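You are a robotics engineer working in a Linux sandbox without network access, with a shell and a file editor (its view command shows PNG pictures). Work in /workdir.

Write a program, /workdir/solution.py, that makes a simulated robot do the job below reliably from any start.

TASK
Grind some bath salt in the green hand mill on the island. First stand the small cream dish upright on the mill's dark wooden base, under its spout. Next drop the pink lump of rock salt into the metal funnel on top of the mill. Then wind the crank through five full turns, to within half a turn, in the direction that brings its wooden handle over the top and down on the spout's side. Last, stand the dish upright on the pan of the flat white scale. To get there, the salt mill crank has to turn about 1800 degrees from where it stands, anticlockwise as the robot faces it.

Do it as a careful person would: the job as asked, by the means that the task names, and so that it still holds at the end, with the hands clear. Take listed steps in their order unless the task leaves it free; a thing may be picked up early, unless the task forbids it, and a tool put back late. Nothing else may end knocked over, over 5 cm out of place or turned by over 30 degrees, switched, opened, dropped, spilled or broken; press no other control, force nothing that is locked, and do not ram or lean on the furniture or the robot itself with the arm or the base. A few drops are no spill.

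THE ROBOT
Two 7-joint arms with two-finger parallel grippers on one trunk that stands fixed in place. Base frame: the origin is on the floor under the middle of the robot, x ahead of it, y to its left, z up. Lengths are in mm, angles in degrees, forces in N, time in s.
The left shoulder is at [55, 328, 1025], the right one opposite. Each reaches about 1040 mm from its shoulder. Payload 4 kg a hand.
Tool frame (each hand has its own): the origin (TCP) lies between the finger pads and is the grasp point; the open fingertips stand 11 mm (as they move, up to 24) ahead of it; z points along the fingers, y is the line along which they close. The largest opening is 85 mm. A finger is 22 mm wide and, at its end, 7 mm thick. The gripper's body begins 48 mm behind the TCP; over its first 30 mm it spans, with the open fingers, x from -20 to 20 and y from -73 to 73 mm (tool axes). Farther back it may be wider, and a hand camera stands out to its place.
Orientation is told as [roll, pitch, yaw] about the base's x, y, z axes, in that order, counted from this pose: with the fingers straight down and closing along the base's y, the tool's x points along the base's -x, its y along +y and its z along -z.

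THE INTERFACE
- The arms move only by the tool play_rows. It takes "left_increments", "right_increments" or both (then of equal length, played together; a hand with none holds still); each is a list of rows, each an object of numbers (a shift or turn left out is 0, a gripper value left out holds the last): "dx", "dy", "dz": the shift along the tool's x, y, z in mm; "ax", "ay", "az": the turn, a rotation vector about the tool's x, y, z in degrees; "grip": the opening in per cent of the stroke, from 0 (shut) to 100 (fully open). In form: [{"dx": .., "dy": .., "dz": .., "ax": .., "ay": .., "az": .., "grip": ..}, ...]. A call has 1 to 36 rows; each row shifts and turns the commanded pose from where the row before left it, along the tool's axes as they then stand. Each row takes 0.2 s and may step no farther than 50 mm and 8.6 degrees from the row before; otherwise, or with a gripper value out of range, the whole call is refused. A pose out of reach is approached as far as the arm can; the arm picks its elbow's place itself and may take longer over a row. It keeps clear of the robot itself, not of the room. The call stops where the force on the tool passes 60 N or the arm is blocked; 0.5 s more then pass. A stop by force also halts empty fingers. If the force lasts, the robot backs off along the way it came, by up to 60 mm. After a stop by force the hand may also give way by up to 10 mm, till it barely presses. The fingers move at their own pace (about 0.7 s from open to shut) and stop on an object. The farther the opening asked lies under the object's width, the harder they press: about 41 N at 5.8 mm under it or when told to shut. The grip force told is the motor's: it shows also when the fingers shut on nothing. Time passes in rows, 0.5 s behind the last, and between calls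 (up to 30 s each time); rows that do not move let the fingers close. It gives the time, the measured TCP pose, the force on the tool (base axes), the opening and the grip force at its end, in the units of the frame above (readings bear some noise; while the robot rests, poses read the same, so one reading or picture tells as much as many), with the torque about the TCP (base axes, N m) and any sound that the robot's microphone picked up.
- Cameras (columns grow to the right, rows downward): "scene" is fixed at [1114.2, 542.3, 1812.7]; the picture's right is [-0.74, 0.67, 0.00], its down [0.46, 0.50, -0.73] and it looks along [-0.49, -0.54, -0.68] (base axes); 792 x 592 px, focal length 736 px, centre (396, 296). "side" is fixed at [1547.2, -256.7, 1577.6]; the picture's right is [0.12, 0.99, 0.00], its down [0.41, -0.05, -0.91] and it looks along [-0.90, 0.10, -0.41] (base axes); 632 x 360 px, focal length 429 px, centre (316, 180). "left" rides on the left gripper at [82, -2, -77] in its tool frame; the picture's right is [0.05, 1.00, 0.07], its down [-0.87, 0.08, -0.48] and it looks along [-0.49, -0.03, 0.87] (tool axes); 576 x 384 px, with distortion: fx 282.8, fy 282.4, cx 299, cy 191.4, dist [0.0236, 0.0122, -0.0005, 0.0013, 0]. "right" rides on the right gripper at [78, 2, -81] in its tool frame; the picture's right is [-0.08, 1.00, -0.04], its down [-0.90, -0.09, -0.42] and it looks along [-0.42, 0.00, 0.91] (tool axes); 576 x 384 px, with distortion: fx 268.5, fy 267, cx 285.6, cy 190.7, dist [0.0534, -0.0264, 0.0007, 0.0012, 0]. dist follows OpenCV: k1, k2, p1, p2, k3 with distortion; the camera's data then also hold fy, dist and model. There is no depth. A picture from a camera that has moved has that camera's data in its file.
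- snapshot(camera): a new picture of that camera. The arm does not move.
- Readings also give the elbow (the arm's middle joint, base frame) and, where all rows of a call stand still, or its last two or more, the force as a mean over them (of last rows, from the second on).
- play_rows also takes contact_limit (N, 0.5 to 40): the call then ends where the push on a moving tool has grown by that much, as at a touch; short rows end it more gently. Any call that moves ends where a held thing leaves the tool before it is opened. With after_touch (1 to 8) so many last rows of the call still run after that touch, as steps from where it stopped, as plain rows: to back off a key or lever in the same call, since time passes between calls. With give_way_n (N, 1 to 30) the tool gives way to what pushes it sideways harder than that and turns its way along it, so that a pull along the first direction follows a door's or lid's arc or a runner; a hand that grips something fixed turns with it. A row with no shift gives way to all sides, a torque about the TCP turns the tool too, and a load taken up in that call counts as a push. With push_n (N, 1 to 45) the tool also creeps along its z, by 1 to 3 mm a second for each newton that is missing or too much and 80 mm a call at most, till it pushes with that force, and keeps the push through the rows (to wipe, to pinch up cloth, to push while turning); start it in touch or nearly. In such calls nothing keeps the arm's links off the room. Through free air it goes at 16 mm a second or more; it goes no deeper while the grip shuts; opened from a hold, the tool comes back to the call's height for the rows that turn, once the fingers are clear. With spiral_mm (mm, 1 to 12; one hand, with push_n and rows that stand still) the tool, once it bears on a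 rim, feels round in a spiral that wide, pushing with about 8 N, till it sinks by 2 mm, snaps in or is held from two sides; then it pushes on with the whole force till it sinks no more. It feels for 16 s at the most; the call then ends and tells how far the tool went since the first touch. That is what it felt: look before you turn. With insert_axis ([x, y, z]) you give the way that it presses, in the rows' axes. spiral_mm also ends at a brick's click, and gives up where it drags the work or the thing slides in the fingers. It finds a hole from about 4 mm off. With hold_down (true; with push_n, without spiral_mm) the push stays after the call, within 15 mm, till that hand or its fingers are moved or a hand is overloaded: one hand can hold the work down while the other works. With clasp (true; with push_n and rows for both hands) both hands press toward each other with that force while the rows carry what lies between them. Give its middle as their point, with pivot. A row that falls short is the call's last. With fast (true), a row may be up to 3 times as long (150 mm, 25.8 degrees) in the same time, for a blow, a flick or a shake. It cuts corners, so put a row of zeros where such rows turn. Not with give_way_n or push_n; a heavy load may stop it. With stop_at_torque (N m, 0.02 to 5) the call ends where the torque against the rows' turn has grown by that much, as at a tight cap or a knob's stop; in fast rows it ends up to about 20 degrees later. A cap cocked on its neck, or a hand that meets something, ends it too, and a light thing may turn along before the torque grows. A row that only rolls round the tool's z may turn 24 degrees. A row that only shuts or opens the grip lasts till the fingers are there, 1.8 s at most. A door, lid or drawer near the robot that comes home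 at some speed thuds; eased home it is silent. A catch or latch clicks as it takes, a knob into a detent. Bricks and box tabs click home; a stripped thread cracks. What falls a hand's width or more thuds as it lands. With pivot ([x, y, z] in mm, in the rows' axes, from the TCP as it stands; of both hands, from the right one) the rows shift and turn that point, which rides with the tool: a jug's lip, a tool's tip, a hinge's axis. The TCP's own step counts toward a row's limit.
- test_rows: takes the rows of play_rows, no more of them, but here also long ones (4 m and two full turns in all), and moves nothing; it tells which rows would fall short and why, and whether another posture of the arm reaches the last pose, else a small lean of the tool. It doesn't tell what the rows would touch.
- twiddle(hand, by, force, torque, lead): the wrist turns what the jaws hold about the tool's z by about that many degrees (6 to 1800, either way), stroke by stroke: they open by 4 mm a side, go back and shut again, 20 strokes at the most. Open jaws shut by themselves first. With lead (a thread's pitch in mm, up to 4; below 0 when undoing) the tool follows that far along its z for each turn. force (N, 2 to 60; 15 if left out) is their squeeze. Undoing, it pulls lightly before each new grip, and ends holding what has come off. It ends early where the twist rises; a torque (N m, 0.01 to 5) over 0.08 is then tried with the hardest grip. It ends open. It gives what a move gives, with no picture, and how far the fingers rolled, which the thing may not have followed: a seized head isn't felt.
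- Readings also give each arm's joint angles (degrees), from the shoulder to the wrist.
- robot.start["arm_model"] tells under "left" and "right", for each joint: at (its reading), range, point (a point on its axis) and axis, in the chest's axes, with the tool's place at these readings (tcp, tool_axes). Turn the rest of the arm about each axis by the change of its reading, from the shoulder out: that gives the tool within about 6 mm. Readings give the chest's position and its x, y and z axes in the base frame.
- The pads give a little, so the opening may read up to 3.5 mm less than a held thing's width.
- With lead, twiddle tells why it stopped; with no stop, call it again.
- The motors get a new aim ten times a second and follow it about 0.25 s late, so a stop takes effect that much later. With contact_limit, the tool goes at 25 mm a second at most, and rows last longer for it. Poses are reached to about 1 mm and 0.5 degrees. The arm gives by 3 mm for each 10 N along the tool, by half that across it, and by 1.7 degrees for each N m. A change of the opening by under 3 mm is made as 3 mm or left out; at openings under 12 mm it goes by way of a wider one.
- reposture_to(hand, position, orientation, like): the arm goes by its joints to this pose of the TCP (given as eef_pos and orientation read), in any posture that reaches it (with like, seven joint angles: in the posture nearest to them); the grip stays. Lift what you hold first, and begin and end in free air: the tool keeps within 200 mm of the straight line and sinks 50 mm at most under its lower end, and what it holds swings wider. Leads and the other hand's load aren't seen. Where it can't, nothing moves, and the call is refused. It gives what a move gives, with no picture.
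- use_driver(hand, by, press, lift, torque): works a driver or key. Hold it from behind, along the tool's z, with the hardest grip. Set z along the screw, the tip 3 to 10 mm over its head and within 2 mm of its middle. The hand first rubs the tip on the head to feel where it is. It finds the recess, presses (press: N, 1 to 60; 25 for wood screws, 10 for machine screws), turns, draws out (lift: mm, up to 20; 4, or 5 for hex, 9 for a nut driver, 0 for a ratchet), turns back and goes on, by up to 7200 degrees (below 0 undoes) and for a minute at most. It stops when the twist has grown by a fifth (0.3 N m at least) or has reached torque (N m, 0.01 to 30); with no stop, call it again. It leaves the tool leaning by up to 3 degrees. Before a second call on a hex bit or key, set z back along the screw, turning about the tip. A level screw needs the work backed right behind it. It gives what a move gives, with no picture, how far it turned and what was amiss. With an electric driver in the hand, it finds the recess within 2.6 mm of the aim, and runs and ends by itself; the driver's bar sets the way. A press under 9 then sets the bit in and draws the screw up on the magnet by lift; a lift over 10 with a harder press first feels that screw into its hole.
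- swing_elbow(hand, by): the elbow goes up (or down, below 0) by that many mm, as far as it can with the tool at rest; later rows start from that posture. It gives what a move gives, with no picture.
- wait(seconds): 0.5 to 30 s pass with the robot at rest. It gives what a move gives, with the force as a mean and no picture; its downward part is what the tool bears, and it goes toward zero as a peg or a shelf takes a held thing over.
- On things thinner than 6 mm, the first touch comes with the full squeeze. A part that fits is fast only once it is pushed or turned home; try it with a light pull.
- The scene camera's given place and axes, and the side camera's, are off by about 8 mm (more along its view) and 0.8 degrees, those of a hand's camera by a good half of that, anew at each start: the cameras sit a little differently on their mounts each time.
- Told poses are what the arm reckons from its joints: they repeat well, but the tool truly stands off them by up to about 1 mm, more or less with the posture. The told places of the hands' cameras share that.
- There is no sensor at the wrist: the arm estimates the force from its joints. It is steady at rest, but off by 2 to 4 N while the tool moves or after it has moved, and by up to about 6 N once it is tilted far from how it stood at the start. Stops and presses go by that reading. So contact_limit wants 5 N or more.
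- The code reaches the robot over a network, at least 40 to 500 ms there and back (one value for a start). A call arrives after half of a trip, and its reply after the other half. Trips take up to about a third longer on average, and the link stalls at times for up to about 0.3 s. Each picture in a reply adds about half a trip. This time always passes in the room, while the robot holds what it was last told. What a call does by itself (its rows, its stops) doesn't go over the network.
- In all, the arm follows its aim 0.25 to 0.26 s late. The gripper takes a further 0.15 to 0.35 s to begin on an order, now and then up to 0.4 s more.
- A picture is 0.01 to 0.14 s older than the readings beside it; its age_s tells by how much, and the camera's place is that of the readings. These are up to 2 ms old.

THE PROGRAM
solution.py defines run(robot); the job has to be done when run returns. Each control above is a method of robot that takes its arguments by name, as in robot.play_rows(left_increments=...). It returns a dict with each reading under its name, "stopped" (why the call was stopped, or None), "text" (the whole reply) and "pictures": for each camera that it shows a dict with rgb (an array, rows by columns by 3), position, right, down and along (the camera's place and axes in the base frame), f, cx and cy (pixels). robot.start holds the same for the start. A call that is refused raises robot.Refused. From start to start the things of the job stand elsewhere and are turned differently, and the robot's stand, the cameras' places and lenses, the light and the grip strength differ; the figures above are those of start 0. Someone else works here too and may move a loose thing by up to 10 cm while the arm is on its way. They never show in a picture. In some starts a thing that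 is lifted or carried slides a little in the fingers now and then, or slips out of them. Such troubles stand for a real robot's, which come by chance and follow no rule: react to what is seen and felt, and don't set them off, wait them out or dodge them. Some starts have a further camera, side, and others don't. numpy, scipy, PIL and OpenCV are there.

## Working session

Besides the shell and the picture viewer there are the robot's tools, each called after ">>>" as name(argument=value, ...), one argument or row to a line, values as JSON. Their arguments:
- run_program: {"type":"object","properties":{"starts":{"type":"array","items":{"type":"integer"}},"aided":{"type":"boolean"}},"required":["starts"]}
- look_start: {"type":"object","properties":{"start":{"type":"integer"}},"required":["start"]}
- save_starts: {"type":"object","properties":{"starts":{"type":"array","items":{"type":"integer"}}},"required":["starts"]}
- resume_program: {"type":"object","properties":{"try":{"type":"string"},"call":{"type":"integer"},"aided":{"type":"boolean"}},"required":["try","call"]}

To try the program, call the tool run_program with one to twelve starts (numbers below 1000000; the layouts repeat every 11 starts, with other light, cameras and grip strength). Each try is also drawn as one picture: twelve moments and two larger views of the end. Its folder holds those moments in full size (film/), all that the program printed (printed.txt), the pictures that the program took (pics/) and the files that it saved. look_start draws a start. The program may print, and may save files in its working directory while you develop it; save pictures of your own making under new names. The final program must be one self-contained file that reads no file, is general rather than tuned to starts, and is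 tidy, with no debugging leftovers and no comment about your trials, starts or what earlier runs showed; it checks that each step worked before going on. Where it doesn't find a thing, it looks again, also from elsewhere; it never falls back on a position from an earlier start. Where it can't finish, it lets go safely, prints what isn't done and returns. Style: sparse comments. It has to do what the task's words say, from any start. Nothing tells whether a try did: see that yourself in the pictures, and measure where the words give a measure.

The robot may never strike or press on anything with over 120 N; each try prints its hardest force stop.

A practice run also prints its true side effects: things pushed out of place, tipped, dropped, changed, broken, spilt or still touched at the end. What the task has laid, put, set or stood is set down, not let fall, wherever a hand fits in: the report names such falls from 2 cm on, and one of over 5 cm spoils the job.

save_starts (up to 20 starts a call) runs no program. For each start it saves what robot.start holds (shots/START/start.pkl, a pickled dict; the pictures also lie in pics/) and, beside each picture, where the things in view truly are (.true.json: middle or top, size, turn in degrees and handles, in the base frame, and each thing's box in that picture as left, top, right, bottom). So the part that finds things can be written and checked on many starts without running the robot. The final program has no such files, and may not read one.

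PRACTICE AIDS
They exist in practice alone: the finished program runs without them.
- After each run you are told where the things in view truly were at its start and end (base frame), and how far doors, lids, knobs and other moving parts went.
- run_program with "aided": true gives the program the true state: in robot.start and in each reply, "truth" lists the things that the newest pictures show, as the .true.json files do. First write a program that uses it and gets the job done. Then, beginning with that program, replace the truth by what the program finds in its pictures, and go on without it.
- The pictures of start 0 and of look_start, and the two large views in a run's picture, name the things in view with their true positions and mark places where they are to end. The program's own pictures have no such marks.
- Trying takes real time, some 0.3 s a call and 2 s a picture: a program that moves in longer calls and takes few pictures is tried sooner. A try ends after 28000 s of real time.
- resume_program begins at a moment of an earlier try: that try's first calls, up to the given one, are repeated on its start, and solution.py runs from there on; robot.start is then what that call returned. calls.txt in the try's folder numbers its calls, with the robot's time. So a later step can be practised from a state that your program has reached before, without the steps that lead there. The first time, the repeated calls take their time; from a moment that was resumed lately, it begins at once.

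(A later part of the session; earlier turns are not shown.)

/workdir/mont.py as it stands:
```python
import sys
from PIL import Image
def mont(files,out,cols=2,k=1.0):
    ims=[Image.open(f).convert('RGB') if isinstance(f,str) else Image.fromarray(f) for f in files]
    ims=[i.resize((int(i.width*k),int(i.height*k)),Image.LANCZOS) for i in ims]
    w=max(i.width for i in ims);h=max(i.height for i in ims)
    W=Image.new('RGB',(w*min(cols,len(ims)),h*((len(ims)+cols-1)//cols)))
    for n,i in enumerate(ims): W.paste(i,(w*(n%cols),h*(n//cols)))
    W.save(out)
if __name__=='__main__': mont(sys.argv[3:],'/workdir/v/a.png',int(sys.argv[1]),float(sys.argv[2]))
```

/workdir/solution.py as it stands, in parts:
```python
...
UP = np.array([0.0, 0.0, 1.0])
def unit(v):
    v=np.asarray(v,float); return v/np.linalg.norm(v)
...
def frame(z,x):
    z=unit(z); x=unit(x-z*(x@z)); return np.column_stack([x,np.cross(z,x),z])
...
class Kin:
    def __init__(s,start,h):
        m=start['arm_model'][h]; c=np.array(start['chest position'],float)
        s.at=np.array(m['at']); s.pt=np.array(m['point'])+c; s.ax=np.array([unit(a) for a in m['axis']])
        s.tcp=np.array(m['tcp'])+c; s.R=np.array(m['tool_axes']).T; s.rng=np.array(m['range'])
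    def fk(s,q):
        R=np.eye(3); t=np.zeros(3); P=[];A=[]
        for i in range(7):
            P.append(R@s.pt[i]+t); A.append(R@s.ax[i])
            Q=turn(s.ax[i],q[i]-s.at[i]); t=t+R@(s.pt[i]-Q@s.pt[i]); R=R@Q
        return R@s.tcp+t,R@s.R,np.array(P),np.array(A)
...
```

>>> run_program(
  starts=[0],
  aided=true,
)

```text
start 0: the program ran to its end; ended at 103 s after 40 calls; force stops 0; side effects: none; picture: runs/003_start0/film.png
truly, at the start (base frame, mm): salt dish middle [604.0, -116.0, 917.0], turned 88.0 degrees; stand under the mill's chute top [638.0, 258.0, 912.0], turned -167.0 degrees; rock salt lump middle [744.0, -172.0, 906.0], turned 101.0 degrees; salt mill middle [648.0, 216.0, 1024.0], turned -167.0 degrees; salt mill crank middle [560.0, 155.0, 1123.0], turned to 0.0 degrees (shut 0.0, open 360.0); herb scale pan top [814.0, -489.0, 914.0], turned -85.0 degrees; granite pestle middle [640.0, -327.0, 914.0], turned 93.0 degrees
truly, at the end (base frame, mm): salt dish middle [604.0, -116.0, 917.0], turned 88.0 degrees; stand under the mill's chute top [638.0, 258.0, 912.0], turned -167.0 degrees; rock salt lump middle [744.0, -172.0, 906.0], turned 101.0 degrees; salt mill middle [648.0, 216.0, 1024.0], turned -167.0 degrees; salt mill crank middle [560.0, 155.0, 1123.0], turned to 0.0 degrees (shut 0.0, open 360.0); herb scale pan top [814.0, -489.0, 914.0], turned -85.0 degrees; granite pestle middle [640.0, -327.0, 914.0], turned 93.0 degrees; resin tear middle [776.0, -85.0, 909.0], turned -177.0 degrees; granite mortar middle [783.0, -310.0, 932.0], turned 106.0 degrees; resin tear middle [819.0, -105.0, 909.0], turned 178.0 degrees; lump tray middle [830.0, -84.0, 905.0], turned -27.0 degrees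; resin tear middle [861.0, -127.0, 909.0], turned -151.0 degrees
truly, parts that move: salt mill crank turns from 0 (shut) to 360 (open) degrees: 0 at the start, 0 to 0 on the way, 0 at the end; herb scale tare button slides from 0 (shut) to 2 (open) mm: -0 at the start, -0 to -0 on the way, -0 at the end; sealer arm turns from 0 (shut) to 20 (open) degrees: -0 at the start, -0 to -0 on the way, -0 at the end; salt drawer slides from 0 (shut) to 274 (open) mm: 0 at the start, 0 to 0 on the way, 0 at the end; sachets drawer slides from 0 (shut) to 274 (open) mm: 0 at the start, 0 to 0 on the way, 0 at the end
0, -1.8] T [0.05, 0.04, 0.07] w 85.2 0.0 q [-24.6, 20.7, -18.6, 62.5, -0.8, 61.6, 49.5] None []
   err [-1.5  0.2  0.8]
71.0 right [554.9, -260.8, 1206.5] [48.8, 19.8, -131.6] F [0.7, 1.7, -0.4] T [0.11, 0.17, -0.13] w 85.2 0.1 q [9.0, 2.8, -23.9, 96.0, 51.5, 59.9, -11.8] None []
   err [ 1.2 -1.5 -0.2]
73.5 right [680.7, -118.0, 1101.7] [35.3, 40.4, -100.6] F [0.9, 0.6, -2.7] T [0.21, 0.13, 0.15] w 85.2 0.1 q [-21.9, 26.4, -48.8, 94.0, 20.1, 17.7, 35.2] None []
   err [-1.2  1.2 -0.5]
77.7 right [487.1, -117.0, 1233.2] [-33.8, 33.4, 127.5] F [-0.8, 1.7, -0.6] T [-0.02, 0.2, -0.06] w 85.2 0.1 q [32.4, -1.6, -13.9, 91.1, 37.2, 61.6, -98.0] None []
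   err [-0.1 -0.6 -0.3]
81.1 right [652.0, -145.4, 1139.6] [35.2, 16.4, -117.2] F [0.5, -0.5, 0.1] T [0.15, 0.16, 0.09] w 85.2 0.1 q [16.9, 19.9, -14.4, 77.9, 32.2, 53.7, 15.8] None []
   err [ 1.5  0.5 -0.3]
still
83.6 right [651.5, -145.4, 1139.7] [35.2, 16.5, -117.3] F [0.7, -0.6, -0.1] T [0.16, 0.17, 0.09] w 85.2 0.0 q [17.0, 19.8, -14.3, 78.0, 32.2, 53.6, 15.6] None []
87.6 right [460.0, -261.3, 1192.7] [-23.8, -4.1, 123.7] F [1.1, 0.5, -2.4] T [0.12, 0.1, 0.02] w 85.2 0.1 q [-0.9, -0.8, 2.5, 85.4, -17.5, 78.7, -52.8] None []
   err [-0.1 -0.5  0.5]
89.4 right [640.5, -391.4, 1239.4] [-29.9, -6.6, 132.2] F [0.7, 2.1, -0.4] T [-0.4, 0.23, -0.03] w 85.2 0.2 q [-18.9, 34.3, 7.7, 30.6, -35.6, 105.2, -37.3] None []
   err [1.  0.9 0. ]
91.3 right [536.2, -441.9, 1243.3] [-9.6, 40.4, 142.7] F [1.3, -1.5, -1.4] T [0.28, 0.14, 0.09] w 85.2 0.0 q [1.5, -3.4, 7.7, 87.7, 13.5, 56.2, -31.0] None []
   err [ 0.1 -0.1 -1.6]
93.3 right [671.3, -564.9, 1119.5] [-4.0, 29.4, -175.2] F [1.2, 0.6, -1.4] T [-0.03, 0.13, -0.04] w 85.2 0.0 q [-30.9, 31.6, -1.1, 57.4, -20.5, 69.6, 39.6] None []
   err [-0.7 -0.4  0.8]
95.1 right [653.7, -363.1, 1142.5] [-17.1, 35.3, -175.3] F [0.9, -1.3, 0.1] T [0.18, 0.18, 0.19] w 85.2 0.0 q [-24.0, 19.9, -9.0, 77.2, -29.5, 59.4, 36.3] None []
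   err [ 1.3  0.6 -0.8]
97.2 right [690.4, -478.1, 1182.7] [-43.6, 8.3, 129.5] F [0.3, 0.7, -1.5] T [0.04, 0.13, -0.12] w 85.2 0.1 q [-29.8, 28.5, 1.0, 59.7, -40.6, 72.0, -10.5] None []
   err [ 0.6  0.3 -0.2]
still
99.8 right [690.3, -478.2, 1182.5] [-43.6, 8.3, 129.5] F [0.3, 0.3, -2.0] T [0.1, 0.09, -0.08] w 85.2 0.0 q [-29.8, 28.5, 1.0, 59.9, -40.7, 71.9, -10.4] None []
103.3 right [552.5, -153.4, 1105.9] [41.4, 23.3, -121.0] F [3.4, -1.2, -0.3] T [0.38, 0.39, 0.14] w 85.2 0.0 q [24.9, 7.2, -13.4, 106.1, 51.8, 42.6, -19.6] None []
   err [ 0.9  0.6 -0.6]
```

```bash
cd /workdir && cut -c1-220 runs/003_start0/printed.txt | head -18; grep err runs/003_start0/printed.txt | tr -d '\n'; python3 mont.py 3 1 runs/003_start0/pics/0{0[1-9],1?}_*.png; cat > an1.py <<'E'
import pickle
from solution import *
np.set_printoptions(suppress=True,precision=1,linewidth=200)
d=pickle.load(open('shots/0/start.pkl','rb')); k=Kin(d,'right')
log=pickle.load(open('runs/003_start0/log.pkl','rb'))
def sim(q,p0,R0,p1,R1,n=30):
    q=np.array(q,float); rv=Rot.from_matrix(R1@R0.T).as_rotvec()
    for i in range(1,n+3):
        f=min(1,i/n); P=p0+(p1-p0)*f; Q=Rot.from_rotvec(rv*f).as_matrix()@R0
        p,R,pts,A=k.fk(q); J=np.vstack([np.cross(A,p-pts).T/1000,A.T])
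        e=np.r_[(P-p)/1000,Rot.from_matrix(Q@R.T).as_rotvec()]
        q+=np.degrees(np.linalg.pinv(J)@e)
    return q
def sw(q):
    _,_,P,_=k.fk(q); u=unit(P[5]-P[1]); e=P[3]-P[1]; a=unit(UP-u*u[2]); return math.degrees(math.atan2(e@np.cross(u,a),e@a))
for q0,p0,R0,p,R,q1 in log:
    q=sim(q0,p0,R0,p,R); print(np.array(q1),q-q1,round(sw(q1)),round(sw(q)))
E
python3 an1.py
```

```text
1.4 left [330.0, 335.0, 1250.4] [0.1, -0.2, -0.1] F [0.3, 0.7, -2.0] T [0.05, 0.2, 0.06] w 85.2 0.0 q [-102.6, -17.5, -65.8, 70.3, -17.9, 115.7, -150.0] None []
   err [0.  0.  0.4]
REP [0, 0, 0, 65, 0, 95, 0] [ 451.  329. 1288.]
9.7 left [450.6, 329.1, 1287.6] [0.3, 20.0, -179.6] F [-0.1, 0.7, -1.5] T [-0.14, 0.06, -0.08] w 85.2 0.1 q [-14.1, 0.3, -14.0, 64.7, -0.1, 94.9, -0.2] None []
[]
REP [0, 15, 0, 35, 0, 100, 0] [ 564.  329. 1365.]
11.8 left [564.3, 328.3, 1365.5] [0.2, 30.0, -179.8] F [-1.6, 1.1, -1.9] T [-0.07, -0.19, -0.17] w 85.2 0.1 q [-0.1, 15.0, -0.2, 34.9, 0.0, 100.1, -0.2] None []
[]
13.4 right [330.2, -334.7, 1249.9] [0.0, -0.1, 0.0] F [1.9, 1.2, -1.0] T [-0.3, 0.18, 0.06] w 85.2 0.0 q [100.8, -23.7, 59.3, 73.2, 23.0, 117.4, 147.3] None []
   err [ 0.2  0.3 -0.1]
REP [0, 0, 0, 65, 0, 95, 0] [ 451. -329. 1288.]
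21.5 right [450.6, -328.2, 1287.8] [0.0, 20.1, -179.9] F [1.0, 0.1, -0.9] T [0.01, 0.15, 0.07] w 85.2 0.0 q [14.8, -0.5, 14.6, 65.5, 0.2, 94.9, -0.1] None []
[]
REP [0, 15, 0, 35, 0, 100, 0] [ 564. -329. 1365.]
23.6 right [564.4, -329.1, 1365.6] [0.0, 29.9, 179.9] F [1.1, -1.0, -0.9] T [0.07, 0.2, 0.03] w 85.2 0.2 q [1.5, 15.0, 3.0, 34.8, -1.4, 100.2, 0.5] None []
[]
26.1 right [609.7, -536.9, 1106.3] [-2.6, 28.6, -131.3] F [2.1, 1.7, -1.9] T [-0.24, 0.36, 0.18] w 85.2 0.1 q [-38.0, 37.3, -6.1, 49.8, -25.0, 91.5, 81.5] None []
   err [0.5 1.2 0.2]
   err [0.  0.  0.4]   err [ 0.2  0.3 -0.1]   err [0.5 1.2 0.2]   err [ 2.3 -0.4 -1.1]   err [-11.8  82.1  -6.9]   err [-1.4 -0.2 -0.1]   err [ 0.7 -0.5 -0.2]   err [0.1 0.1 0.4]   err [ 0.9  0.1 -0.3]   err [ 2.2  1.3 -0.7]   err [-1.5 -0.7 -1.9]   err [-0.8  0.5 -1.3]   err [-0.4 -0.2  0.5]   err [-0.6  0.3 -0.1]   err [0.5 0.1 0.3]   err [-1.5  0.2  0.8]   err [ 1.2 -1.5 -0.2]   err [-1.2  1.2 -0.5]   err [-0.1 -0.6 -0.3]   err [ 1.5  0.5 -0.3]   err [-0.1 -0.5  0.5]   err [1.  0.9 0. ]   err [ 0.1 -0.1 -1.6]   err [-0.7 -0.4  0.8]   err [ 1.3  0.6 -0.8]   err [ 0.6  0.3 -0.2]   err [ 0.9  0.6 -0.6][-38.   37.3  -6.1  49.8 -25.   91.5  81.5] [ 1.5 -0.1  3.4 -0.3 -1.8  0.8  0.4] 5 3
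[ -9.7   2.1  -6.8 100.3 -32.9  34.2 -40. ] [-1.  -0.3 -0.5  0.4 -1.6  0.2  1.6] 0 0
[-41.8  53.7  -6.8   3.6 -35.3 111.8   8.8] [ 66.1 -55.8 -75.9  43.5 -98.9  12.1 -25.2] 24 -9
[-30.1  11.6  -2.6  88.2 -22.7  67.6  50.7] [-5.5  0.5 -7.3 -0.4  2.1 -0.6 -2.2] 1 3
[-34.4   7.2  -3.2  81.9 -38.7  56.8  64. ] [-0.4 -0.2 -0.4  0.4 -0.5 -0.2  0.6] 1 1
[-22.2  10.5   0.6  96.9 -30.1  35.5  11.2] [-0.1  0.2 -0.1 -0.2  0.1  0.2 -0.2] 0 0
[ 14.3   9.8  -9.3  68.9   9.8  70.5 -49.8] [-0.8 -0.3 -0.6  0.4 -0.3 -0.5  0.4] 3 3
[-25.2   4.2  -9.7 101.7   6.6  25.   37.8] [11.4 -0.6 12.3  0.3 -1.9  0.2  1.9] 1 0
[-14.8  -4.1 -12.9  90.  -28.3  70.  -45.2] [-1.4  0.1 -1.1 -0.3 -0.5  0.1 -0. ] -2 -2
[-30.2   2.7   8.1 100.  -24.3  33.8 -11.8] [-1.5  0.1 -1.6 -0.4  0.1  0.2  0.1] 0 0
[-32.2   7.1  -0.3 100.4 -15.2  33.3  70.3] [-0.5  0.1 -0.5  0.1 -0.3 -0.2  0.3] 0 0
[ -2.4   7.8 -30.8  84.    5.8  66.   24.7] [ 3.3 -0.5  4.5  0.2 -1.5 -0.2  1.3] 6 5
[ -0.1   8.8 -30.8  84.8  16.   54.2  30.8] [-0.1 -0.  -0.3  0.1  0.4  0.  -0.5] 7 7
[-24.6  20.7 -18.6  62.5  -0.8  61.6  49.5] [-0.9  0.4 -1.5 -0.3  0.7  0.  -0.3] 10 10
[  9.    2.8 -23.9  96.   51.5  59.9 -11.8] [-0.9  0.1 -1.4 -0.2  0.1  0.7  0. ] 2 2
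[-21.9  26.4 -48.8  94.   20.1  17.7  35.2] [ 1.3 -0.7  2.8  0.1 -6.7 -0.7  6.4] 23 22
[ 32.4  -1.6 -13.9  91.1  37.2  61.6 -98. ] [-7.8  0.1 -7.4 -0.2 -0.5 -0.4  0.4] -1 -1
[ 16.9  19.9 -14.4  77.9  32.2  53.7  15.8] [ 0.1 -0.1 -0.1 -0.   0.2  0.3  0. ] 7 7
[ -0.9  -0.8   2.5  85.4 -17.5  78.7 -52.8] [-0.3  0.1 -0.2 -0.  -0.1  0.1  0.1] 0 0
[-18.9  34.3   7.7  30.6 -35.6 105.2 -37.3] [-0.2 -0.7 -0.1  1.5 -0.  -0.9  0.3] -4 -4
[  1.5  -3.4   7.7  87.7  13.5  56.2 -31. ] [-0.3  0.1 -0.3 -0.5 -0.2  0.5  0.4] 1 1
[-30.9  31.6  -1.1  57.4 -20.5  69.6  39.6] [ 5.9 -0.3 11.5  1.  -7.2  0.9  3.6] 2 -6
[-24.   19.9  -9.   77.2 -29.5  59.4  36.3] [-0.4  0.1 -0.1 -0.2 -0.6  0.6  0.6] 4 4
[-29.8  28.5   1.   59.7 -40.6  72.  -10.5] [ 0.2 -0.3  0.2  0.4  0.2 -0.4  0. ] 0 0
[ 24.9   7.2 -13.4 106.1  51.8  42.6 -19.6] [-0.7 -0.3 -0.4  0.1 -0.5 -0.2  0.3] 2 2
```

View /workdir/v/a.png

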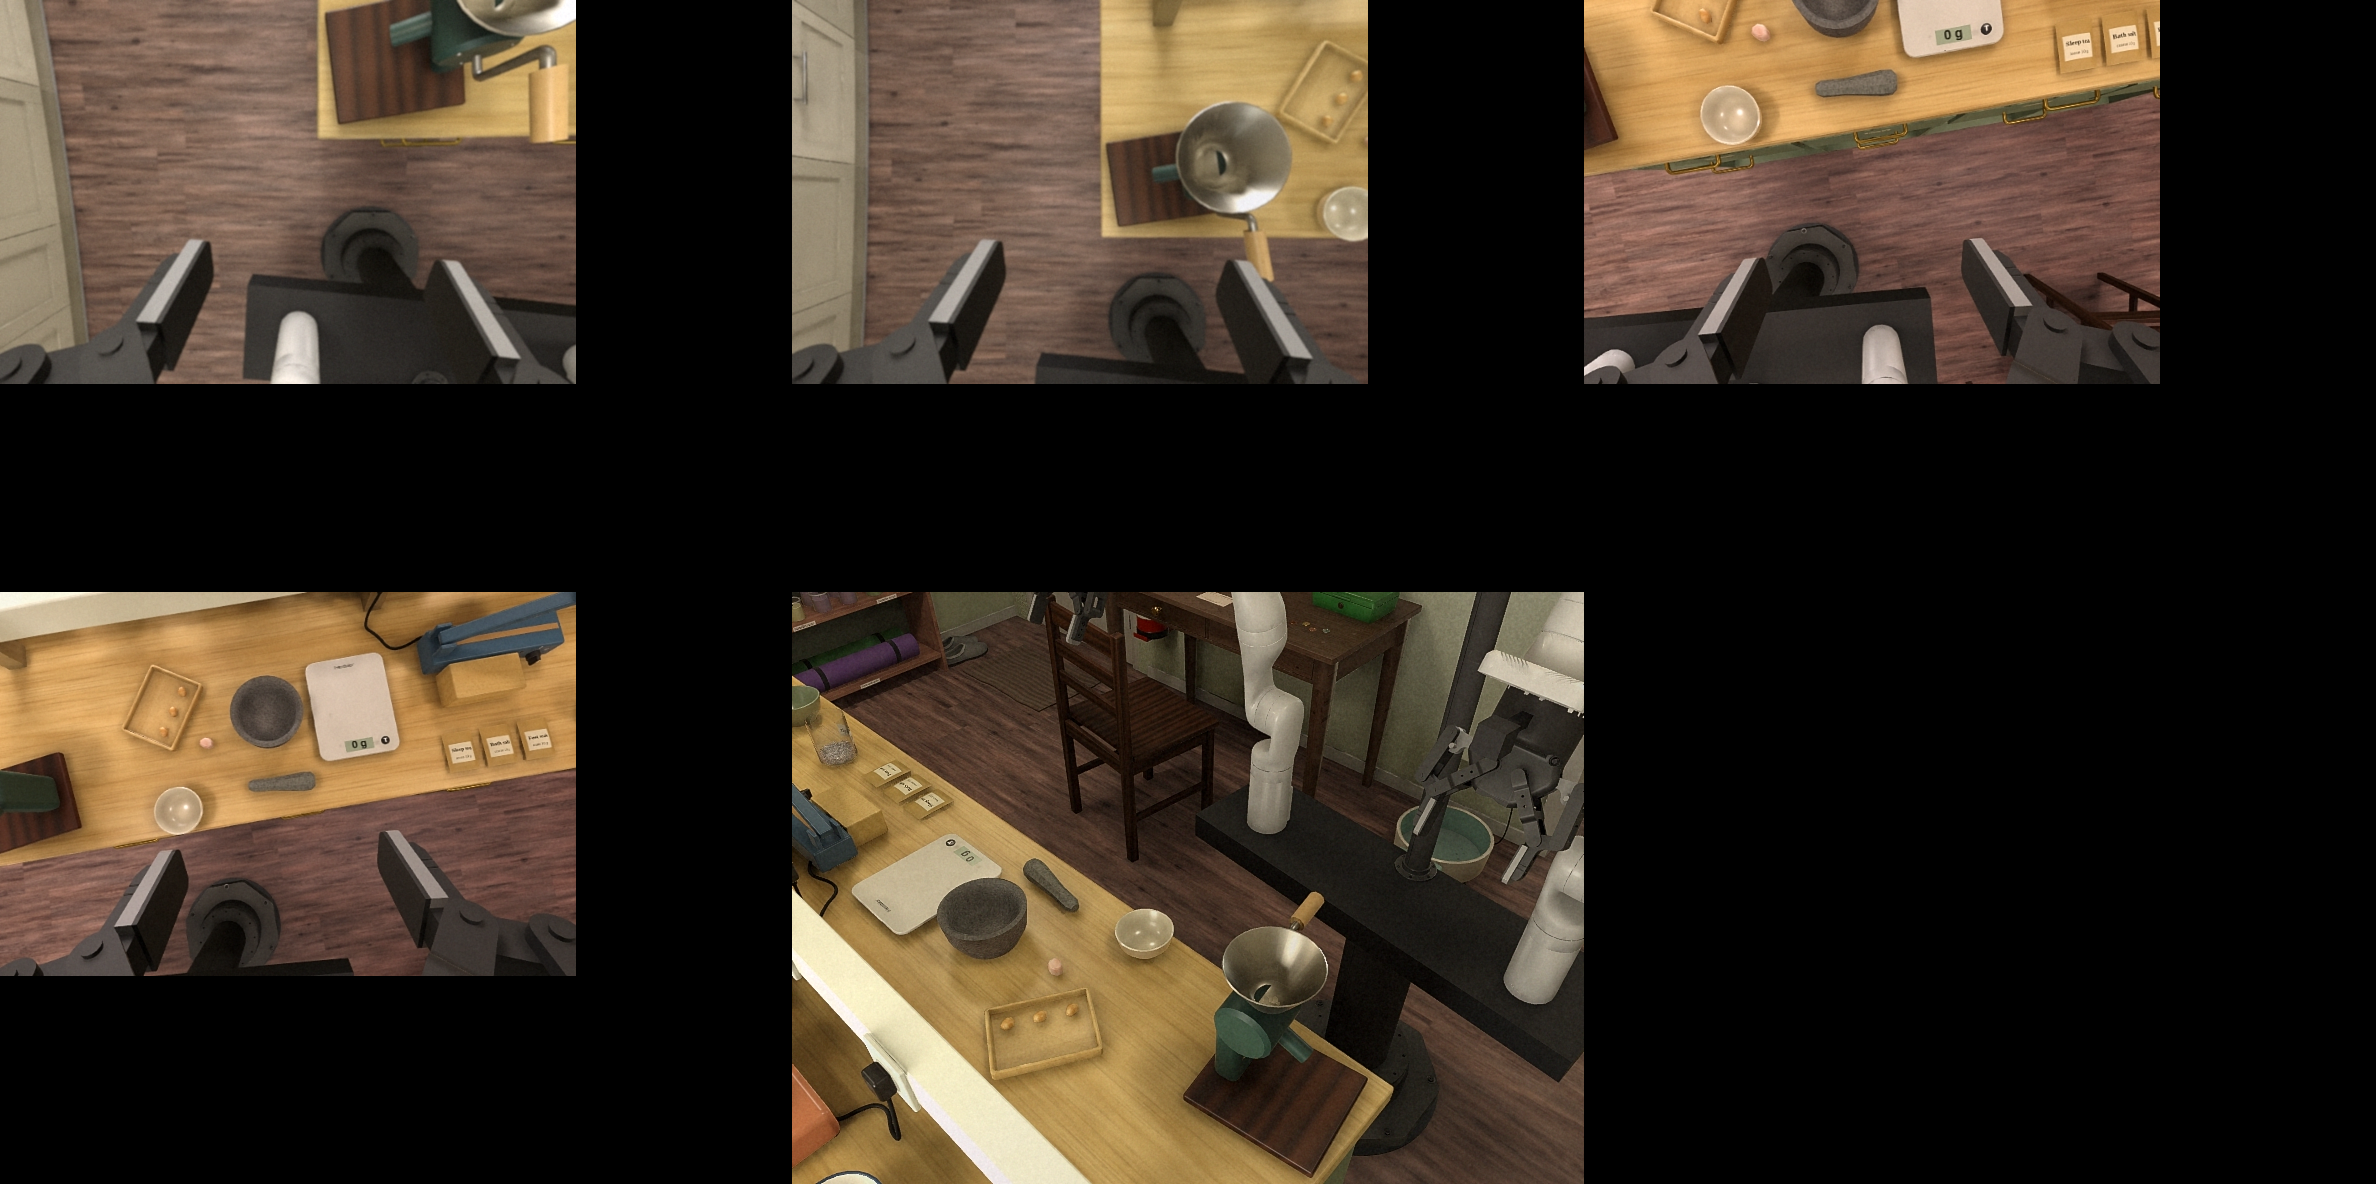

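```bash
cd /workdir && cat > src/a_head.py <<'E'
"""Grind bath salt: dish under the spout, lump in the funnel, five turns, dish on the scale."""
import itertools
import math

import cv2
import numpy as np
from scipy import ndimage
from scipy.optimize import least_squares
from scipy.spatial.transform import Rotation

HANDS = ("left", "right")
UP = np.array([0.0, 0.0, 1.0])
FINGERS_DOWN = np.diag([-1.0, 1.0, -1.0])
STROKE = 85.0


class Trouble(Exception):
    """A step did not work."""


# ---------------------------------------------------------------- geometry

def norm(v):
    return np.linalg.norm(v, axis=-1)


def unit(v):
    v = np.asarray(v, float)
    return v / np.maximum(norm(v), 1e-9)[..., None]


def heading(degrees):
    a = np.radians(degrees)
    return np.stack([np.cos(a), np.sin(a), np.zeros_like(a)], -1)


def bearing(v):
    return np.degrees(np.arctan2(v[..., 1], v[..., 0]))


def wrap(degrees):
    return (degrees + 180.0) % 360.0 - 180.0


def turn(axis, degrees):
    """4 x 4 turns about one axis through the origin."""
    x, y, z = unit(axis)
    k = np.array([[0, -z, y, 0], [z, 0, -x, 0], [-y, x, 0, 0], [0, 0, 0, 0]])
    a = np.radians(np.asarray(degrees, float))[..., None, None]
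    return np.eye(4) + np.sin(a) * k + (1 - np.cos(a)) * (k @ k)


def shift(v):
    v = np.asarray(v, float)
    pose = np.tile(np.eye(4), v.shape[:-1] + (1, 1))
    pose[..., :3, 3] = v
    return pose


def make_pose(position, axes):
    pose = shift(np.broadcast_to(position, axes.shape[:-1]))
    pose[..., :3, :3] = axes
    return pose


def place_of(pose):
    return pose[..., :3, 3]


def apply(pose, points):
    """Points (n x 3) taken through one pose or through each of many."""
    return np.asarray(points, float) @ np.swapaxes(pose[..., :3, :3], -1, -2) + pose[..., None, :3, 3]


def rotation_vector(matrix):
    flat = Rotation.from_matrix(matrix[..., :3, :3].reshape(-1, 3, 3)).as_rotvec(degrees=True)
    return flat.reshape(matrix.shape[:-2] + (3,))


def between(a, b, step, angle):
    """Evenly spaced poses after a, up to b."""
    move, spin = place_of(b) - place_of(a), rotation_vector(a[:3, :3].T @ b[:3, :3])
    count = max(1, math.ceil(norm(move) / step), math.ceil(norm(spin) / angle))
    share = np.arange(1, count + 1) / count
    return shift(share[:, None] * move) @ a @ turn(spin, share * norm(spin))


def densify(poses, step, angle):
    return np.concatenate([between(a, b, step, angle) for a, b in zip(poses[:-1], poses[1:])])


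def combinations(*values):
    return np.array(list(itertools.product(*values)), float).T


# Solids are functions that give the signed distance of points.

def outside(*gaps):
    return np.sqrt(sum(np.maximum(g, 0) ** 2 for g in gaps)) + np.minimum(np.maximum.reduce(gaps), 0)


def box(pose, half):
    def distance(points):
        gap = np.abs((points - place_of(pose)) @ pose[:3, :3]) - half
        return outside(gap[..., 0], gap[..., 1], gap[..., 2])
    return distance


def cone(a, b, radius_a, radius_b):
    length, axis = norm(b - a), unit(b - a)
    slope = (radius_b - radius_a) / length

    def distance(points):
        offset = points - a
        along = offset @ axis
        across = np.sqrt(np.maximum(np.einsum("...i,...i", offset, offset) - along ** 2, 0))
        side = across - radius_a - slope * np.clip(along, 0, length)
        return outside(side / math.hypot(1, slope), np.abs(along - length / 2) - length / 2)
    return distance


def rod(a, b, radius):
    return cone(a, b, radius, radius)


def floor_at(height):
    return lambda points: points[..., 2] - height


def distance_to(solids, points):
    nearest = np.full(points.shape[:-1], 1e3)
    for solid in solids:
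        nearest = np.minimum(nearest, solid(points))
    return nearest


E
cat > src/b_arm.py <<'E'
# ---------------------------------------------------------------- the arms

def fingertip(opening):
    """How far the fingertips stand ahead of the TCP."""
    return math.sqrt(57.0 ** 2 - (opening / 2 - 5.5) ** 2) - 32.4


def hand_balls(opening):
    """Balls (x, y, z, radius) that cover the hand, in the tool frame."""
    pad, tip = opening / 2, fingertip(opening)
    knuckle = np.array([55 + 7 * opening / STROKE, -63 - 24 * opening / STROKE])
    joint = np.array([pad + 25, tip - 51])
    balls = [(0, 0, -72, 30), (0, 0, -100, 44), (0, 0, -135, 44), (0, 0, -175, 48), (0, 0, -220, 50),
             (0, 0, -265, 56), (87, 0, -94, 29), (60, 0, -115, 18), (-46, 0, -120, 27)]
    for side in (-1, 1):
        balls += [(x, side * (pad + 3.5), tip - 4, 4.5) for x in (-7.5, 7.5)]
        balls += [(x, side * (pad + 5), tip - 22, 7) for x in (-6, 6)]
        balls += [(x, side * (pad + 9), tip - 46, 10) for x in (-11, 11)]
        balls += [(0, side * y, z, 14) for y, z in np.linspace(joint - [4, 0], knuckle - [4, 0], 3)]
        balls.append((58, side * 28, -152, 26))
    return np.array(balls, float)


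class Arm:
    """Kinematics of one arm; every method takes batches."""

    def __init__(self, start, hand):
        model = start["arm_model"][hand]
        chest = make_pose(start["chest position"], np.array(start["chest axes"], float).T)
        self.hand = hand
        self.limits = np.array(model["range"], float)
        self.zero = np.array(model["at"], float)
        self.points = apply(chest, model["point"])
        self.axes = unit(np.array(model["axis"]) @ chest[:3, :3].T)
        self.tool = chest @ make_pose(model["tcp"], np.array(model["tool_axes"], float).T)
        tool, points, axes = self.forward(np.zeros(7))
        self.signs = np.round(axes.sum(-1))
        self.shoulder = np.append(points[0, :2], points[1, 2])
        self.lengths = np.diff([*points[[1, 3, 5], 2], tool[2, 3]])
        self.upright = make_pose(np.zeros(3), tool[:3, :3])

    def forward(self, joints):
        """The tool's pose, and each joint's point and axis."""
        link = shift(np.zeros(joints.shape[:-1] + (3,)))
        points, axes = [], []
        for i, (point, axis) in enumerate(zip(self.points, self.axes)):
            points.append(link[..., :3, :3] @ point + place_of(link))
            axes.append(link[..., :3, :3] @ axis)
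            step = turn(axis, joints[..., i] - self.zero[i])
            step[..., :3, 3] = point - step[..., :3, :3] @ point
            link = link @ step
        return link @ self.tool, np.stack(points, -2), np.stack(axes, -2)

    def follow(self, joints, pose, rounds=3):
        """The least change of the joints that reaches the pose, and by how far it misses."""
        for left in range(rounds, -1, -1):
            tool, points, axes = self.forward(joints)
            spin = 0.5 * np.cross(tool[..., :3, :3], pose[..., :3, :3], axis=-2).sum(-1)
            error = np.concatenate([(place_of(pose) - place_of(tool)) / 1000, spin], -1)
            if not left:
                return joints, 1000 * norm(error)
            rates = np.concatenate([np.cross(axes, place_of(tool)[..., None, :] - points) / 1000, axes], -1)
            square = np.swapaxes(rates, -1, -2) @ rates + 1e-5 * np.eye(6)
            change = np.degrees(rates @ np.linalg.solve(square, error[..., None]))[..., 0]
            joints = joints + np.clip(change, -25, 25)

    def track(self, joints, paths):
        """Joints and spare travel along paths of poses (... x steps x 4 x 4)."""
        joints = np.broadcast_to(joints, paths.shape[:-3] + (7,))
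        trail, spare = [], []
        for i in range(paths.shape[-3]):
            joints, miss = self.follow(joints, paths[..., i, :, :])
            trail.append(joints)
            spare.append(self.spare(joints, miss))
        return np.stack(trail, -2), np.stack(spare, -1)

    def inverse(self, pose):
        """Elbow-up joints for the pose, and their spare travel."""
        upper, fore, hand = self.lengths
        wrist = place_of(pose) - hand * pose[..., :3, 2] - self.shoulder
        cosine = (norm(wrist) ** 2 - upper ** 2 - fore ** 2) / (2 * upper * fore)
        elbow = np.arccos(np.clip(cosine, -0.9, 0.995))
        lean = np.arccos(unit(wrist)[..., 2]) - np.arctan2(fore * np.sin(elbow), upper + fore * np.cos(elbow))
        forearm = turn(UP, bearing(wrist)) @ turn([0, 1, 0], np.degrees(lean + elbow))
        rest = np.swapaxes(forearm, -1, -2) @ pose @ self.upright.T
        twist = bearing(rest[..., :2, 2])
        way = np.where(np.abs(twist) > 115, -1.0, 1.0)
        joints = self.signs * np.stack([
            bearing(wrist), np.degrees(lean), np.zeros_like(lean), np.degrees(elbow),
            wrap(twist + 90 * (1 - way)), way * np.degrees(np.arccos(np.clip(rest[..., 2, 2], -1, 1))),
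            np.degrees(np.arctan2(way * rest[..., 2, 1], -way * rest[..., 2, 0]))], -1)
        joints, miss = self.follow(joints, pose, 2)
        return joints, self.spare(joints, miss)

    def spare(self, joints, miss=0.0):
        """Degrees left to the nearest joint's end; an almost straight elbow counts as an end."""
        left = np.minimum(joints - self.limits[:, 0], self.limits[:, 1] - joints).min(-1)
        return np.where(miss < 2.0, np.minimum(left, (joints[..., 3] - 14) / 2), -99.0)

    def balls(self, joints, opening, load=None):
        """Centres and radii of balls that cover the hand, its load and the arm."""
        tool, points, _ = self.forward(joints)
        local = hand_balls(opening) if load is None else np.vstack([hand_balls(opening), load])
        shoulder, elbow, wrist = (points[..., i, None, :] for i in (1, 3, 5))
        share = np.linspace(0, 1, 6)[:, None]
        limbs = np.concatenate([wrist + share * (elbow - wrist), elbow + share[1:4] * (shoulder - elbow)], -2)
        return (np.concatenate([apply(tool, local[:, :3]), limbs], -2),
                np.append(local[:, 3], np.full(limbs.shape[-2], 72.0)))

    def clearance(self, joints, solids, opening, load=None):
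        centres, radii = self.balls(joints, opening, load)
        return (distance_to(solids, centres) - radii).min(-1)

    def posture(self, facing, lean, elbow, wrist):
        return self.signs * np.array([facing, lean, 0, elbow, 0, wrist, 0], float)


class Driver:
    """Moves the arms and keeps the newest readings."""

    def __init__(self, robot):
        self.robot = robot
        self.state = robot.start
        self.arms = {hand: Arm(robot.start, hand) for hand in HANDS}
        self.random = np.random.default_rng(0)

    def pose(self, hand):
        axes = Rotation.from_euler("xyz", self.state[f"{hand}_orientation"], degrees=True).as_matrix()
        return make_pose(self.state[f"{hand}_eef_pos"], axes @ FINGERS_DOWN)

    def joints(self, hand):
        return np.array(self.state[f"{hand}_joint angles"], float)

    def opening(self, hand):
        return float(np.clip(self.state[f"{hand}_grip_width"], 0, STROKE))

    def force(self, hand):
        return np.array(self.state[f"{hand}_wrist_force"], float)

    def rest(self, seconds=0.5):
        self.state = self.robot.wait(seconds=seconds)

    def play(self, hand, rows, **options):
        self.state = self.robot.play_rows(**{f"{hand}_increments": rows}, **options)
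        dbg_state(self, hand, len(rows))  #DBG

    def try_move(self, hand, poses, step=35.0, angle=7.0, **options):
        """Goes through the poses; tells why it stopped early, or None."""
        path = [self.pose(hand), *densify([self.pose(hand), *poses], step, angle)]
        steps = np.linalg.inv(path[:-1]) @ np.array(path[1:])
        rows = [dict(zip(("dx", "dy", "dz", "ax", "ay", "az"), map(float, (*move, *spin))))
                for move, spin in zip(place_of(steps), rotation_vector(steps))]
        self.play(hand, rows[:36], **options)
        if self.state["stopped"]:
            return str(self.state["stopped"])
        if any("out of reach" in name for name in self.state):
            return "out of reach"
        return self.try_move(hand, path[37:], step * 1.05, angle * 1.05, **options) if rows[36:] else None

    def move(self, hand, poses, step=35.0, angle=7.0, **options):
        stopped = self.try_move(hand, poses, step, angle, **options)
        if stopped:
            raise Trouble(f"the {hand} arm stopped ({stopped})")

    def grip(self, hand, opening):
        self.play(hand, [{"grip": float(np.clip(100 * opening / STROKE, 0, 100))}, {}, {}])

    def repose(self, hand, joints):
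        pose = self.arms[hand].forward(joints)[0]
        angles = Rotation.from_matrix(pose[:3, :3] @ FINGERS_DOWN).as_euler("xyz", degrees=True)
        self.state = self.robot.reposture_to(hand=hand, position=place_of(pose).tolist(),
                                             orientation=angles.tolist(), like=joints.tolist())
        dbg_state(self, hand, 'repose')  #DBG

    def own_body(self, hand):
        """The mast and the other arm, as solids."""
        other = HANDS[hand == "left"]
        tool, points, _ = self.arms[other].forward(self.joints(other))
        corners = [points[0], points[1], points[3], points[5], place_of(tool)]
        limbs = [rod(a - 50 * unit(b - a), b + 50 * unit(b - a), radius)
                 for a, b, radius in zip(corners, corners[1:], (70, 70, 70, 115))]
        return limbs + [rod(800 * UP, 1900 * UP, 70)]

    def route(self, hand, goal, solids, opening, load=None):
        """Poses of a clear way to the goal's joints, or None."""
        arm, start = self.arms[hand], self.joints(hand)
        ends = arm.clearance(np.array([start, goal]), solids, opening, load)
        raised = [arm.posture(arm.signs[0] * q[0] + arm.signs[2] * q[2], 0, 65, 85) for q in (start, goal)]
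        count = 240
        lift = self.random.uniform(0, 1, (count, 2, 1)) ** 2
        vias = np.array([start, goal]) + self.random.uniform(0, 0.4, (count, 2, 1)) * [goal - start, start - goal]
        vias[..., :6] += (lift * (raised - vias))[..., :6]
        vias += self.random.normal(0, 1, vias.shape) * self.random.uniform(0, 12, (count, 1, 1)) * [1, 1, 0, 1, 1, 1, 1]
        vias[0] = np.linspace(start, goal, 4)[1:3]
        knots = [np.tile(start, (count, 1)), vias[:, 0], vias[:, 1], np.tile(goal, (count, 1))]
        trails = np.concatenate([np.linspace(a, b, 13, axis=1)[:, 1:] for a, b in zip(knots, knots[1:])], 1)
        paths = arm.forward(trails)[0]
        away = [norm(place_of(paths) - place_of(arm.forward(q)[0])) for q in (start, goal)]
        wanted = np.minimum(45, np.minimum(ends[0] - 3 + 0.15 * away[0], ends[1] - 3 + 0.15 * away[1]))
        clear = (arm.clearance(trails, solids, opening, load) >= wanted).all(1)
        order = np.argsort(sum(norm(b - a) for a, b in zip(knots, knots[1:])))
        order = order[clear[order]][:40]
        if not len(order):
            return None
        trails, spare = arm.track(start, paths[order])
        good = ((spare.min(1) > min(2.0, arm.spare(start) - 1))
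                & (arm.clearance(trails, solids, opening, load) >= wanted[order] - 3).all(1))
        return paths[order[good][0]] if good.any() else None

    def travel(self, hand, goal, solids, load=None, step=45.0):
        """Brings the arm to the goal's joints without touching the solids."""
        arm, solids = self.arms[hand], solids + self.own_body(hand)
        for _ in range(3):
            path = self.route(hand, goal, solids, self.opening(hand), load)
            if path is not None:
                break
        else:
            raise Trouble(f"no clear way for the {hand} arm")
        kept = [self.pose(hand)]
        for pose, after in zip(path[:-1], path[1:]):
            if len(between(kept[-1], after, step, 7.5)) > 1:
                kept.append(pose)
        self.move(hand, [*kept[1:], path[-1]], step, 7.5)
        elbows = arm.forward(np.array([self.joints(hand), goal]))[1][:, 3]
        dbg('travel: joints off', np.round(self.joints(hand) - goal), 'elbow', round(norm(elbows[0] - elbows[1])))  #DBG


E
cat > src/dbg.py <<'E'
import pickle
np.set_printoptions(suppress=True, precision=1, linewidth=200)
def dbg(*a): print(*a)
def dbg_state(d, h, n):
    L=d.state
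    extra={k:v for k,v in L.items() if k not in d.robot.start and 'allow' not in k and k!='truth'}
    print('  ',L['t'],h[0].upper(),n,L[h+'_eef_pos'],'F',L[h+'_wrist_force'],'T',L[h+'_ft_torque'],'w',L[h+'_grip_width'],L[h+'_gripper_force'],'q',[round(x) for x in L[h+'_joint angles']],L['stopped'] or '',extra or '')
E
cat > src/e3.py <<'E'
def run(robot):
    d=Driver(robot); shots=[]
    T={t['name']:t for t in robot.start['truth']}
    mount={}
    for h in HANDS:
        p=robot.start['pictures'][h]
        mount[h]=np.linalg.inv(d.pose(h))@make_pose(p['position'],np.column_stack([p['right'],p['down'],p['along']]))
    def snap(h,tag):
        d.rest()
        r=robot.snapshot(camera=h); shots.append(dict(tag=tag,cam=h,pic=r['pictures'][h],tool=d.pose(h),w=d.opening(h)))
    m=T['salt mill']; zt=m['foot_top_z'][0]; M=shift([*m['centre'][:2],zt])@turn(UP,m['yaw'])
    solids=[floor_at(zt+20),box(M@shift([35,20,130]),[115,90,135])]
    for h,sg in zip(HANDS,(1,-1)):
        d.move(h,[shift([-45,0,120])@d.pose(h)])
        d.repose(h,d.arms[h].posture(0,8,50,95))
    def look(h,target,dirn,dist,tag):
        arm=d.arms[h]
        z=-unit(dirn); x=unit(np.cross(z,[0.01,0,1])); 
        C=make_pose(target-z*dist,np.column_stack([x,np.cross(z,x),z]))@turn(UP,np.arange(0,360,15))@turn([1,0,0],-8)@np.linalg.inv(mount[h])
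        q,sp=arm.inverse(C); cl=arm.clearance(q,solids+d.own_body(h),85)
        sc=np.minimum(sp,cl-15)-np.abs(q[:,6])/20; i=sc.argmax()
        if sp[i]<4 or cl[i]<20: print('no view',tag); return
        try: d.travel(h,q[i],solids); snap(h,tag)
        except Trouble as e: print(e)
    X,Y=M[:3,0],M[:3,1]; c=apply(M,[[15,20,150]])[0]
    d.travel('right',d.arms['right'].posture(-35,8,55,95),solids)
    look('left',c,-Y+UP*.35,330,'front'); look('left',c,-Y+UP*1.2,330,'front2'); look('left',c,UP+X*.1,330,'top'); look('left',c,X-Y+UP*.5,340,'diag')
    d.travel('left',d.arms['left'].posture(35,8,55,95),solids)
    look('right',c,X+UP*.15,360,'side'); look('right',c,X+UP*1.2,340,'side2'); look('right',c,X*.5+Y+UP*.8,340,'back')
    c=np.array(T['salt dish']['centre'])
    look('right',c,[-1,-.3,.35],220,'dishside');look('right',c,[-.2,-.2,1],190,'dishtop')
    c=np.array(T['herb scale pan']['top'])
    look('right',c,[0,.1,1],300,'scale')
    d.grip('right',40); snap('right','g40'); d.grip('right',0); snap('right','g0')
    pickle.dump((shots,T),open('shots.pkl','wb'))
    print(' '*3000)
E
cat src/a_head.py src/b_arm.py src/dbg.py src/e3.py > solution.py
```

```text
(no output)
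```

>>> run_program(
  starts=[2],
  aided=true,
)

```text
start 2: the program ran to its end; ended at 89 s after 33 calls; force stops 0; side effects: none; picture: runs/004_start2/film.png
truly, at the start (base frame, mm): salt dish middle [543.0, -305.0, 912.0], turned 116.0 degrees; stand under the mill's chute top [687.0, -93.0, 907.0], turned -145.0 degrees; rock salt lump middle [463.0, -487.0, 901.0], turned -137.0 degrees; salt mill middle [711.0, -128.0, 1020.0], turned -145.0 degrees; salt mill crank middle [653.0, -217.0, 1119.0], turned to 0.0 degrees (shut 0.0, open 360.0); herb scale pan top [231.0, -739.0, 909.0], turned -139.0 degrees; granite pestle middle [258.0, -503.0, 909.0], turned 39.0 degrees; resin tear middle [569.0, -449.0, 904.0], turned 95.0 degrees; resin tear middle [550.0, -493.0, 904.0], turned 90.0 degrees; resin tear middle [530.0, -536.0, 904.0], turned 121.0 degrees; lump tray middle [572.0, -503.0, 900.0], turned -115.0 degrees; granite mortar middle [404.0, -618.0, 927.0], turned 41.0 degrees
truly, at the end (base frame, mm): salt dish middle [543.0, -305.0, 912.0], turned 116.0 degrees; stand under the mill's chute top [687.0, -93.0, 907.0], turned -145.0 degrees; rock salt lump middle [463.0, -487.0, 901.0], turned -137.0 degrees; salt mill middle [711.0, -128.0, 1020.0], turned -145.0 degrees; salt mill crank middle [653.0, -217.0, 1119.0], turned to 0.0 degrees (shut 0.0, open 360.0); herb scale pan top [231.0, -739.0, 909.0], turned -139.0 degrees; herb scale tare button middle [121.0, -697.0, 911.0], slid to -0.0 (shut 0.0, open 2.0); herb scale middle [219.0, -726.0, 900.0], turned -139.0 degrees; granite pestle middle [258.0, -503.0, 909.0], turned 39.0 degrees; sachet sealer plug middle [297.0, -921.0, 1017.0],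 turned -139.0 degrees; granite mortar middle [404.0, -618.0, 927.0], turned 41.0 degrees; sachet sealer cord middle [237.0, -912.0, 913.0]; open tea sachet middle [-29.0, -761.0, 897.0]; sealer rest block middle [21.0, -902.0, 918.0], turned -139.0 degrees; sealer arm middle [32.0, -996.0, 1021.0], turned to -0.0 degrees (shut 0.0, open 20.0); herb drier plug middle [465.0, -885.0, 1017.0], turned 41.0 degrees
truly, parts that move: salt mill crank turns from 0 (shut) to 360 (open) degrees: 0 at the start, 0 to 0 on the way, 0 at the end; sachets drawer slides from 0 (shut) to 274 (open) mm: 0 at the start, 0 to 0 on the way, 0 at the end; salt drawer slides from 0 (shut) to 274 (open) mm: 0 at the start, 0 to 0 on the way, 0 at the end; herb scale tare button slides from 0 (shut) to 2 (open) mm: -0 at the start, -0 to -0 on the way, -0 at the end; sealer arm turns from 0 (shut) to 20 (open) degrees: -0 at the start, -0 to -0 on the way, -0 at the end
```

```bash
cd /workdir && grep -v "^  " runs/004_start2/printed.txt | cut -c1-200; python3 -c "
import pickle
from mont import mont
S,T=pickle.load(open('runs/004_start2/shots.pkl','rb'))
print([s['tag'] for s in S])
mont([s['pic']['rgb'] for s in S],'v/a.png',3,1)
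"
```

```text
travel: joints off [13. -0. 18.  1. -4. -0.  2.] elbow 13
travel: joints off [-8.  0. -9.  0.  3. -2. -2.] elbow 9
travel: joints off [-19.   1. -23.  -1.  12.  -2.  -9.] elbow 28
no view top
travel: joints off [-15.   1. -18.  -1.   4.   4.  -2.] elbow 21
travel: joints off [18.  0. 24.  0. -5.  1.  3.] elbow 19
travel: joints off [16.  0. 20.  1. -2.  8.  1.] elbow 41
travel: joints off [-4.  0. -4. -0. -0.  0.  0.] elbow 4
no view back
no view dishside
travel: joints off [ 8. -0. 11.  0. -3.  2.  3.] elbow 20
travel: joints off [40. -2. 36.  1.  5. -0. -5.] elbow 28
['front', 'front2', 'diag', 'side', 'side2', 'dishtop', 'scale', 'g40', 'g0']
```

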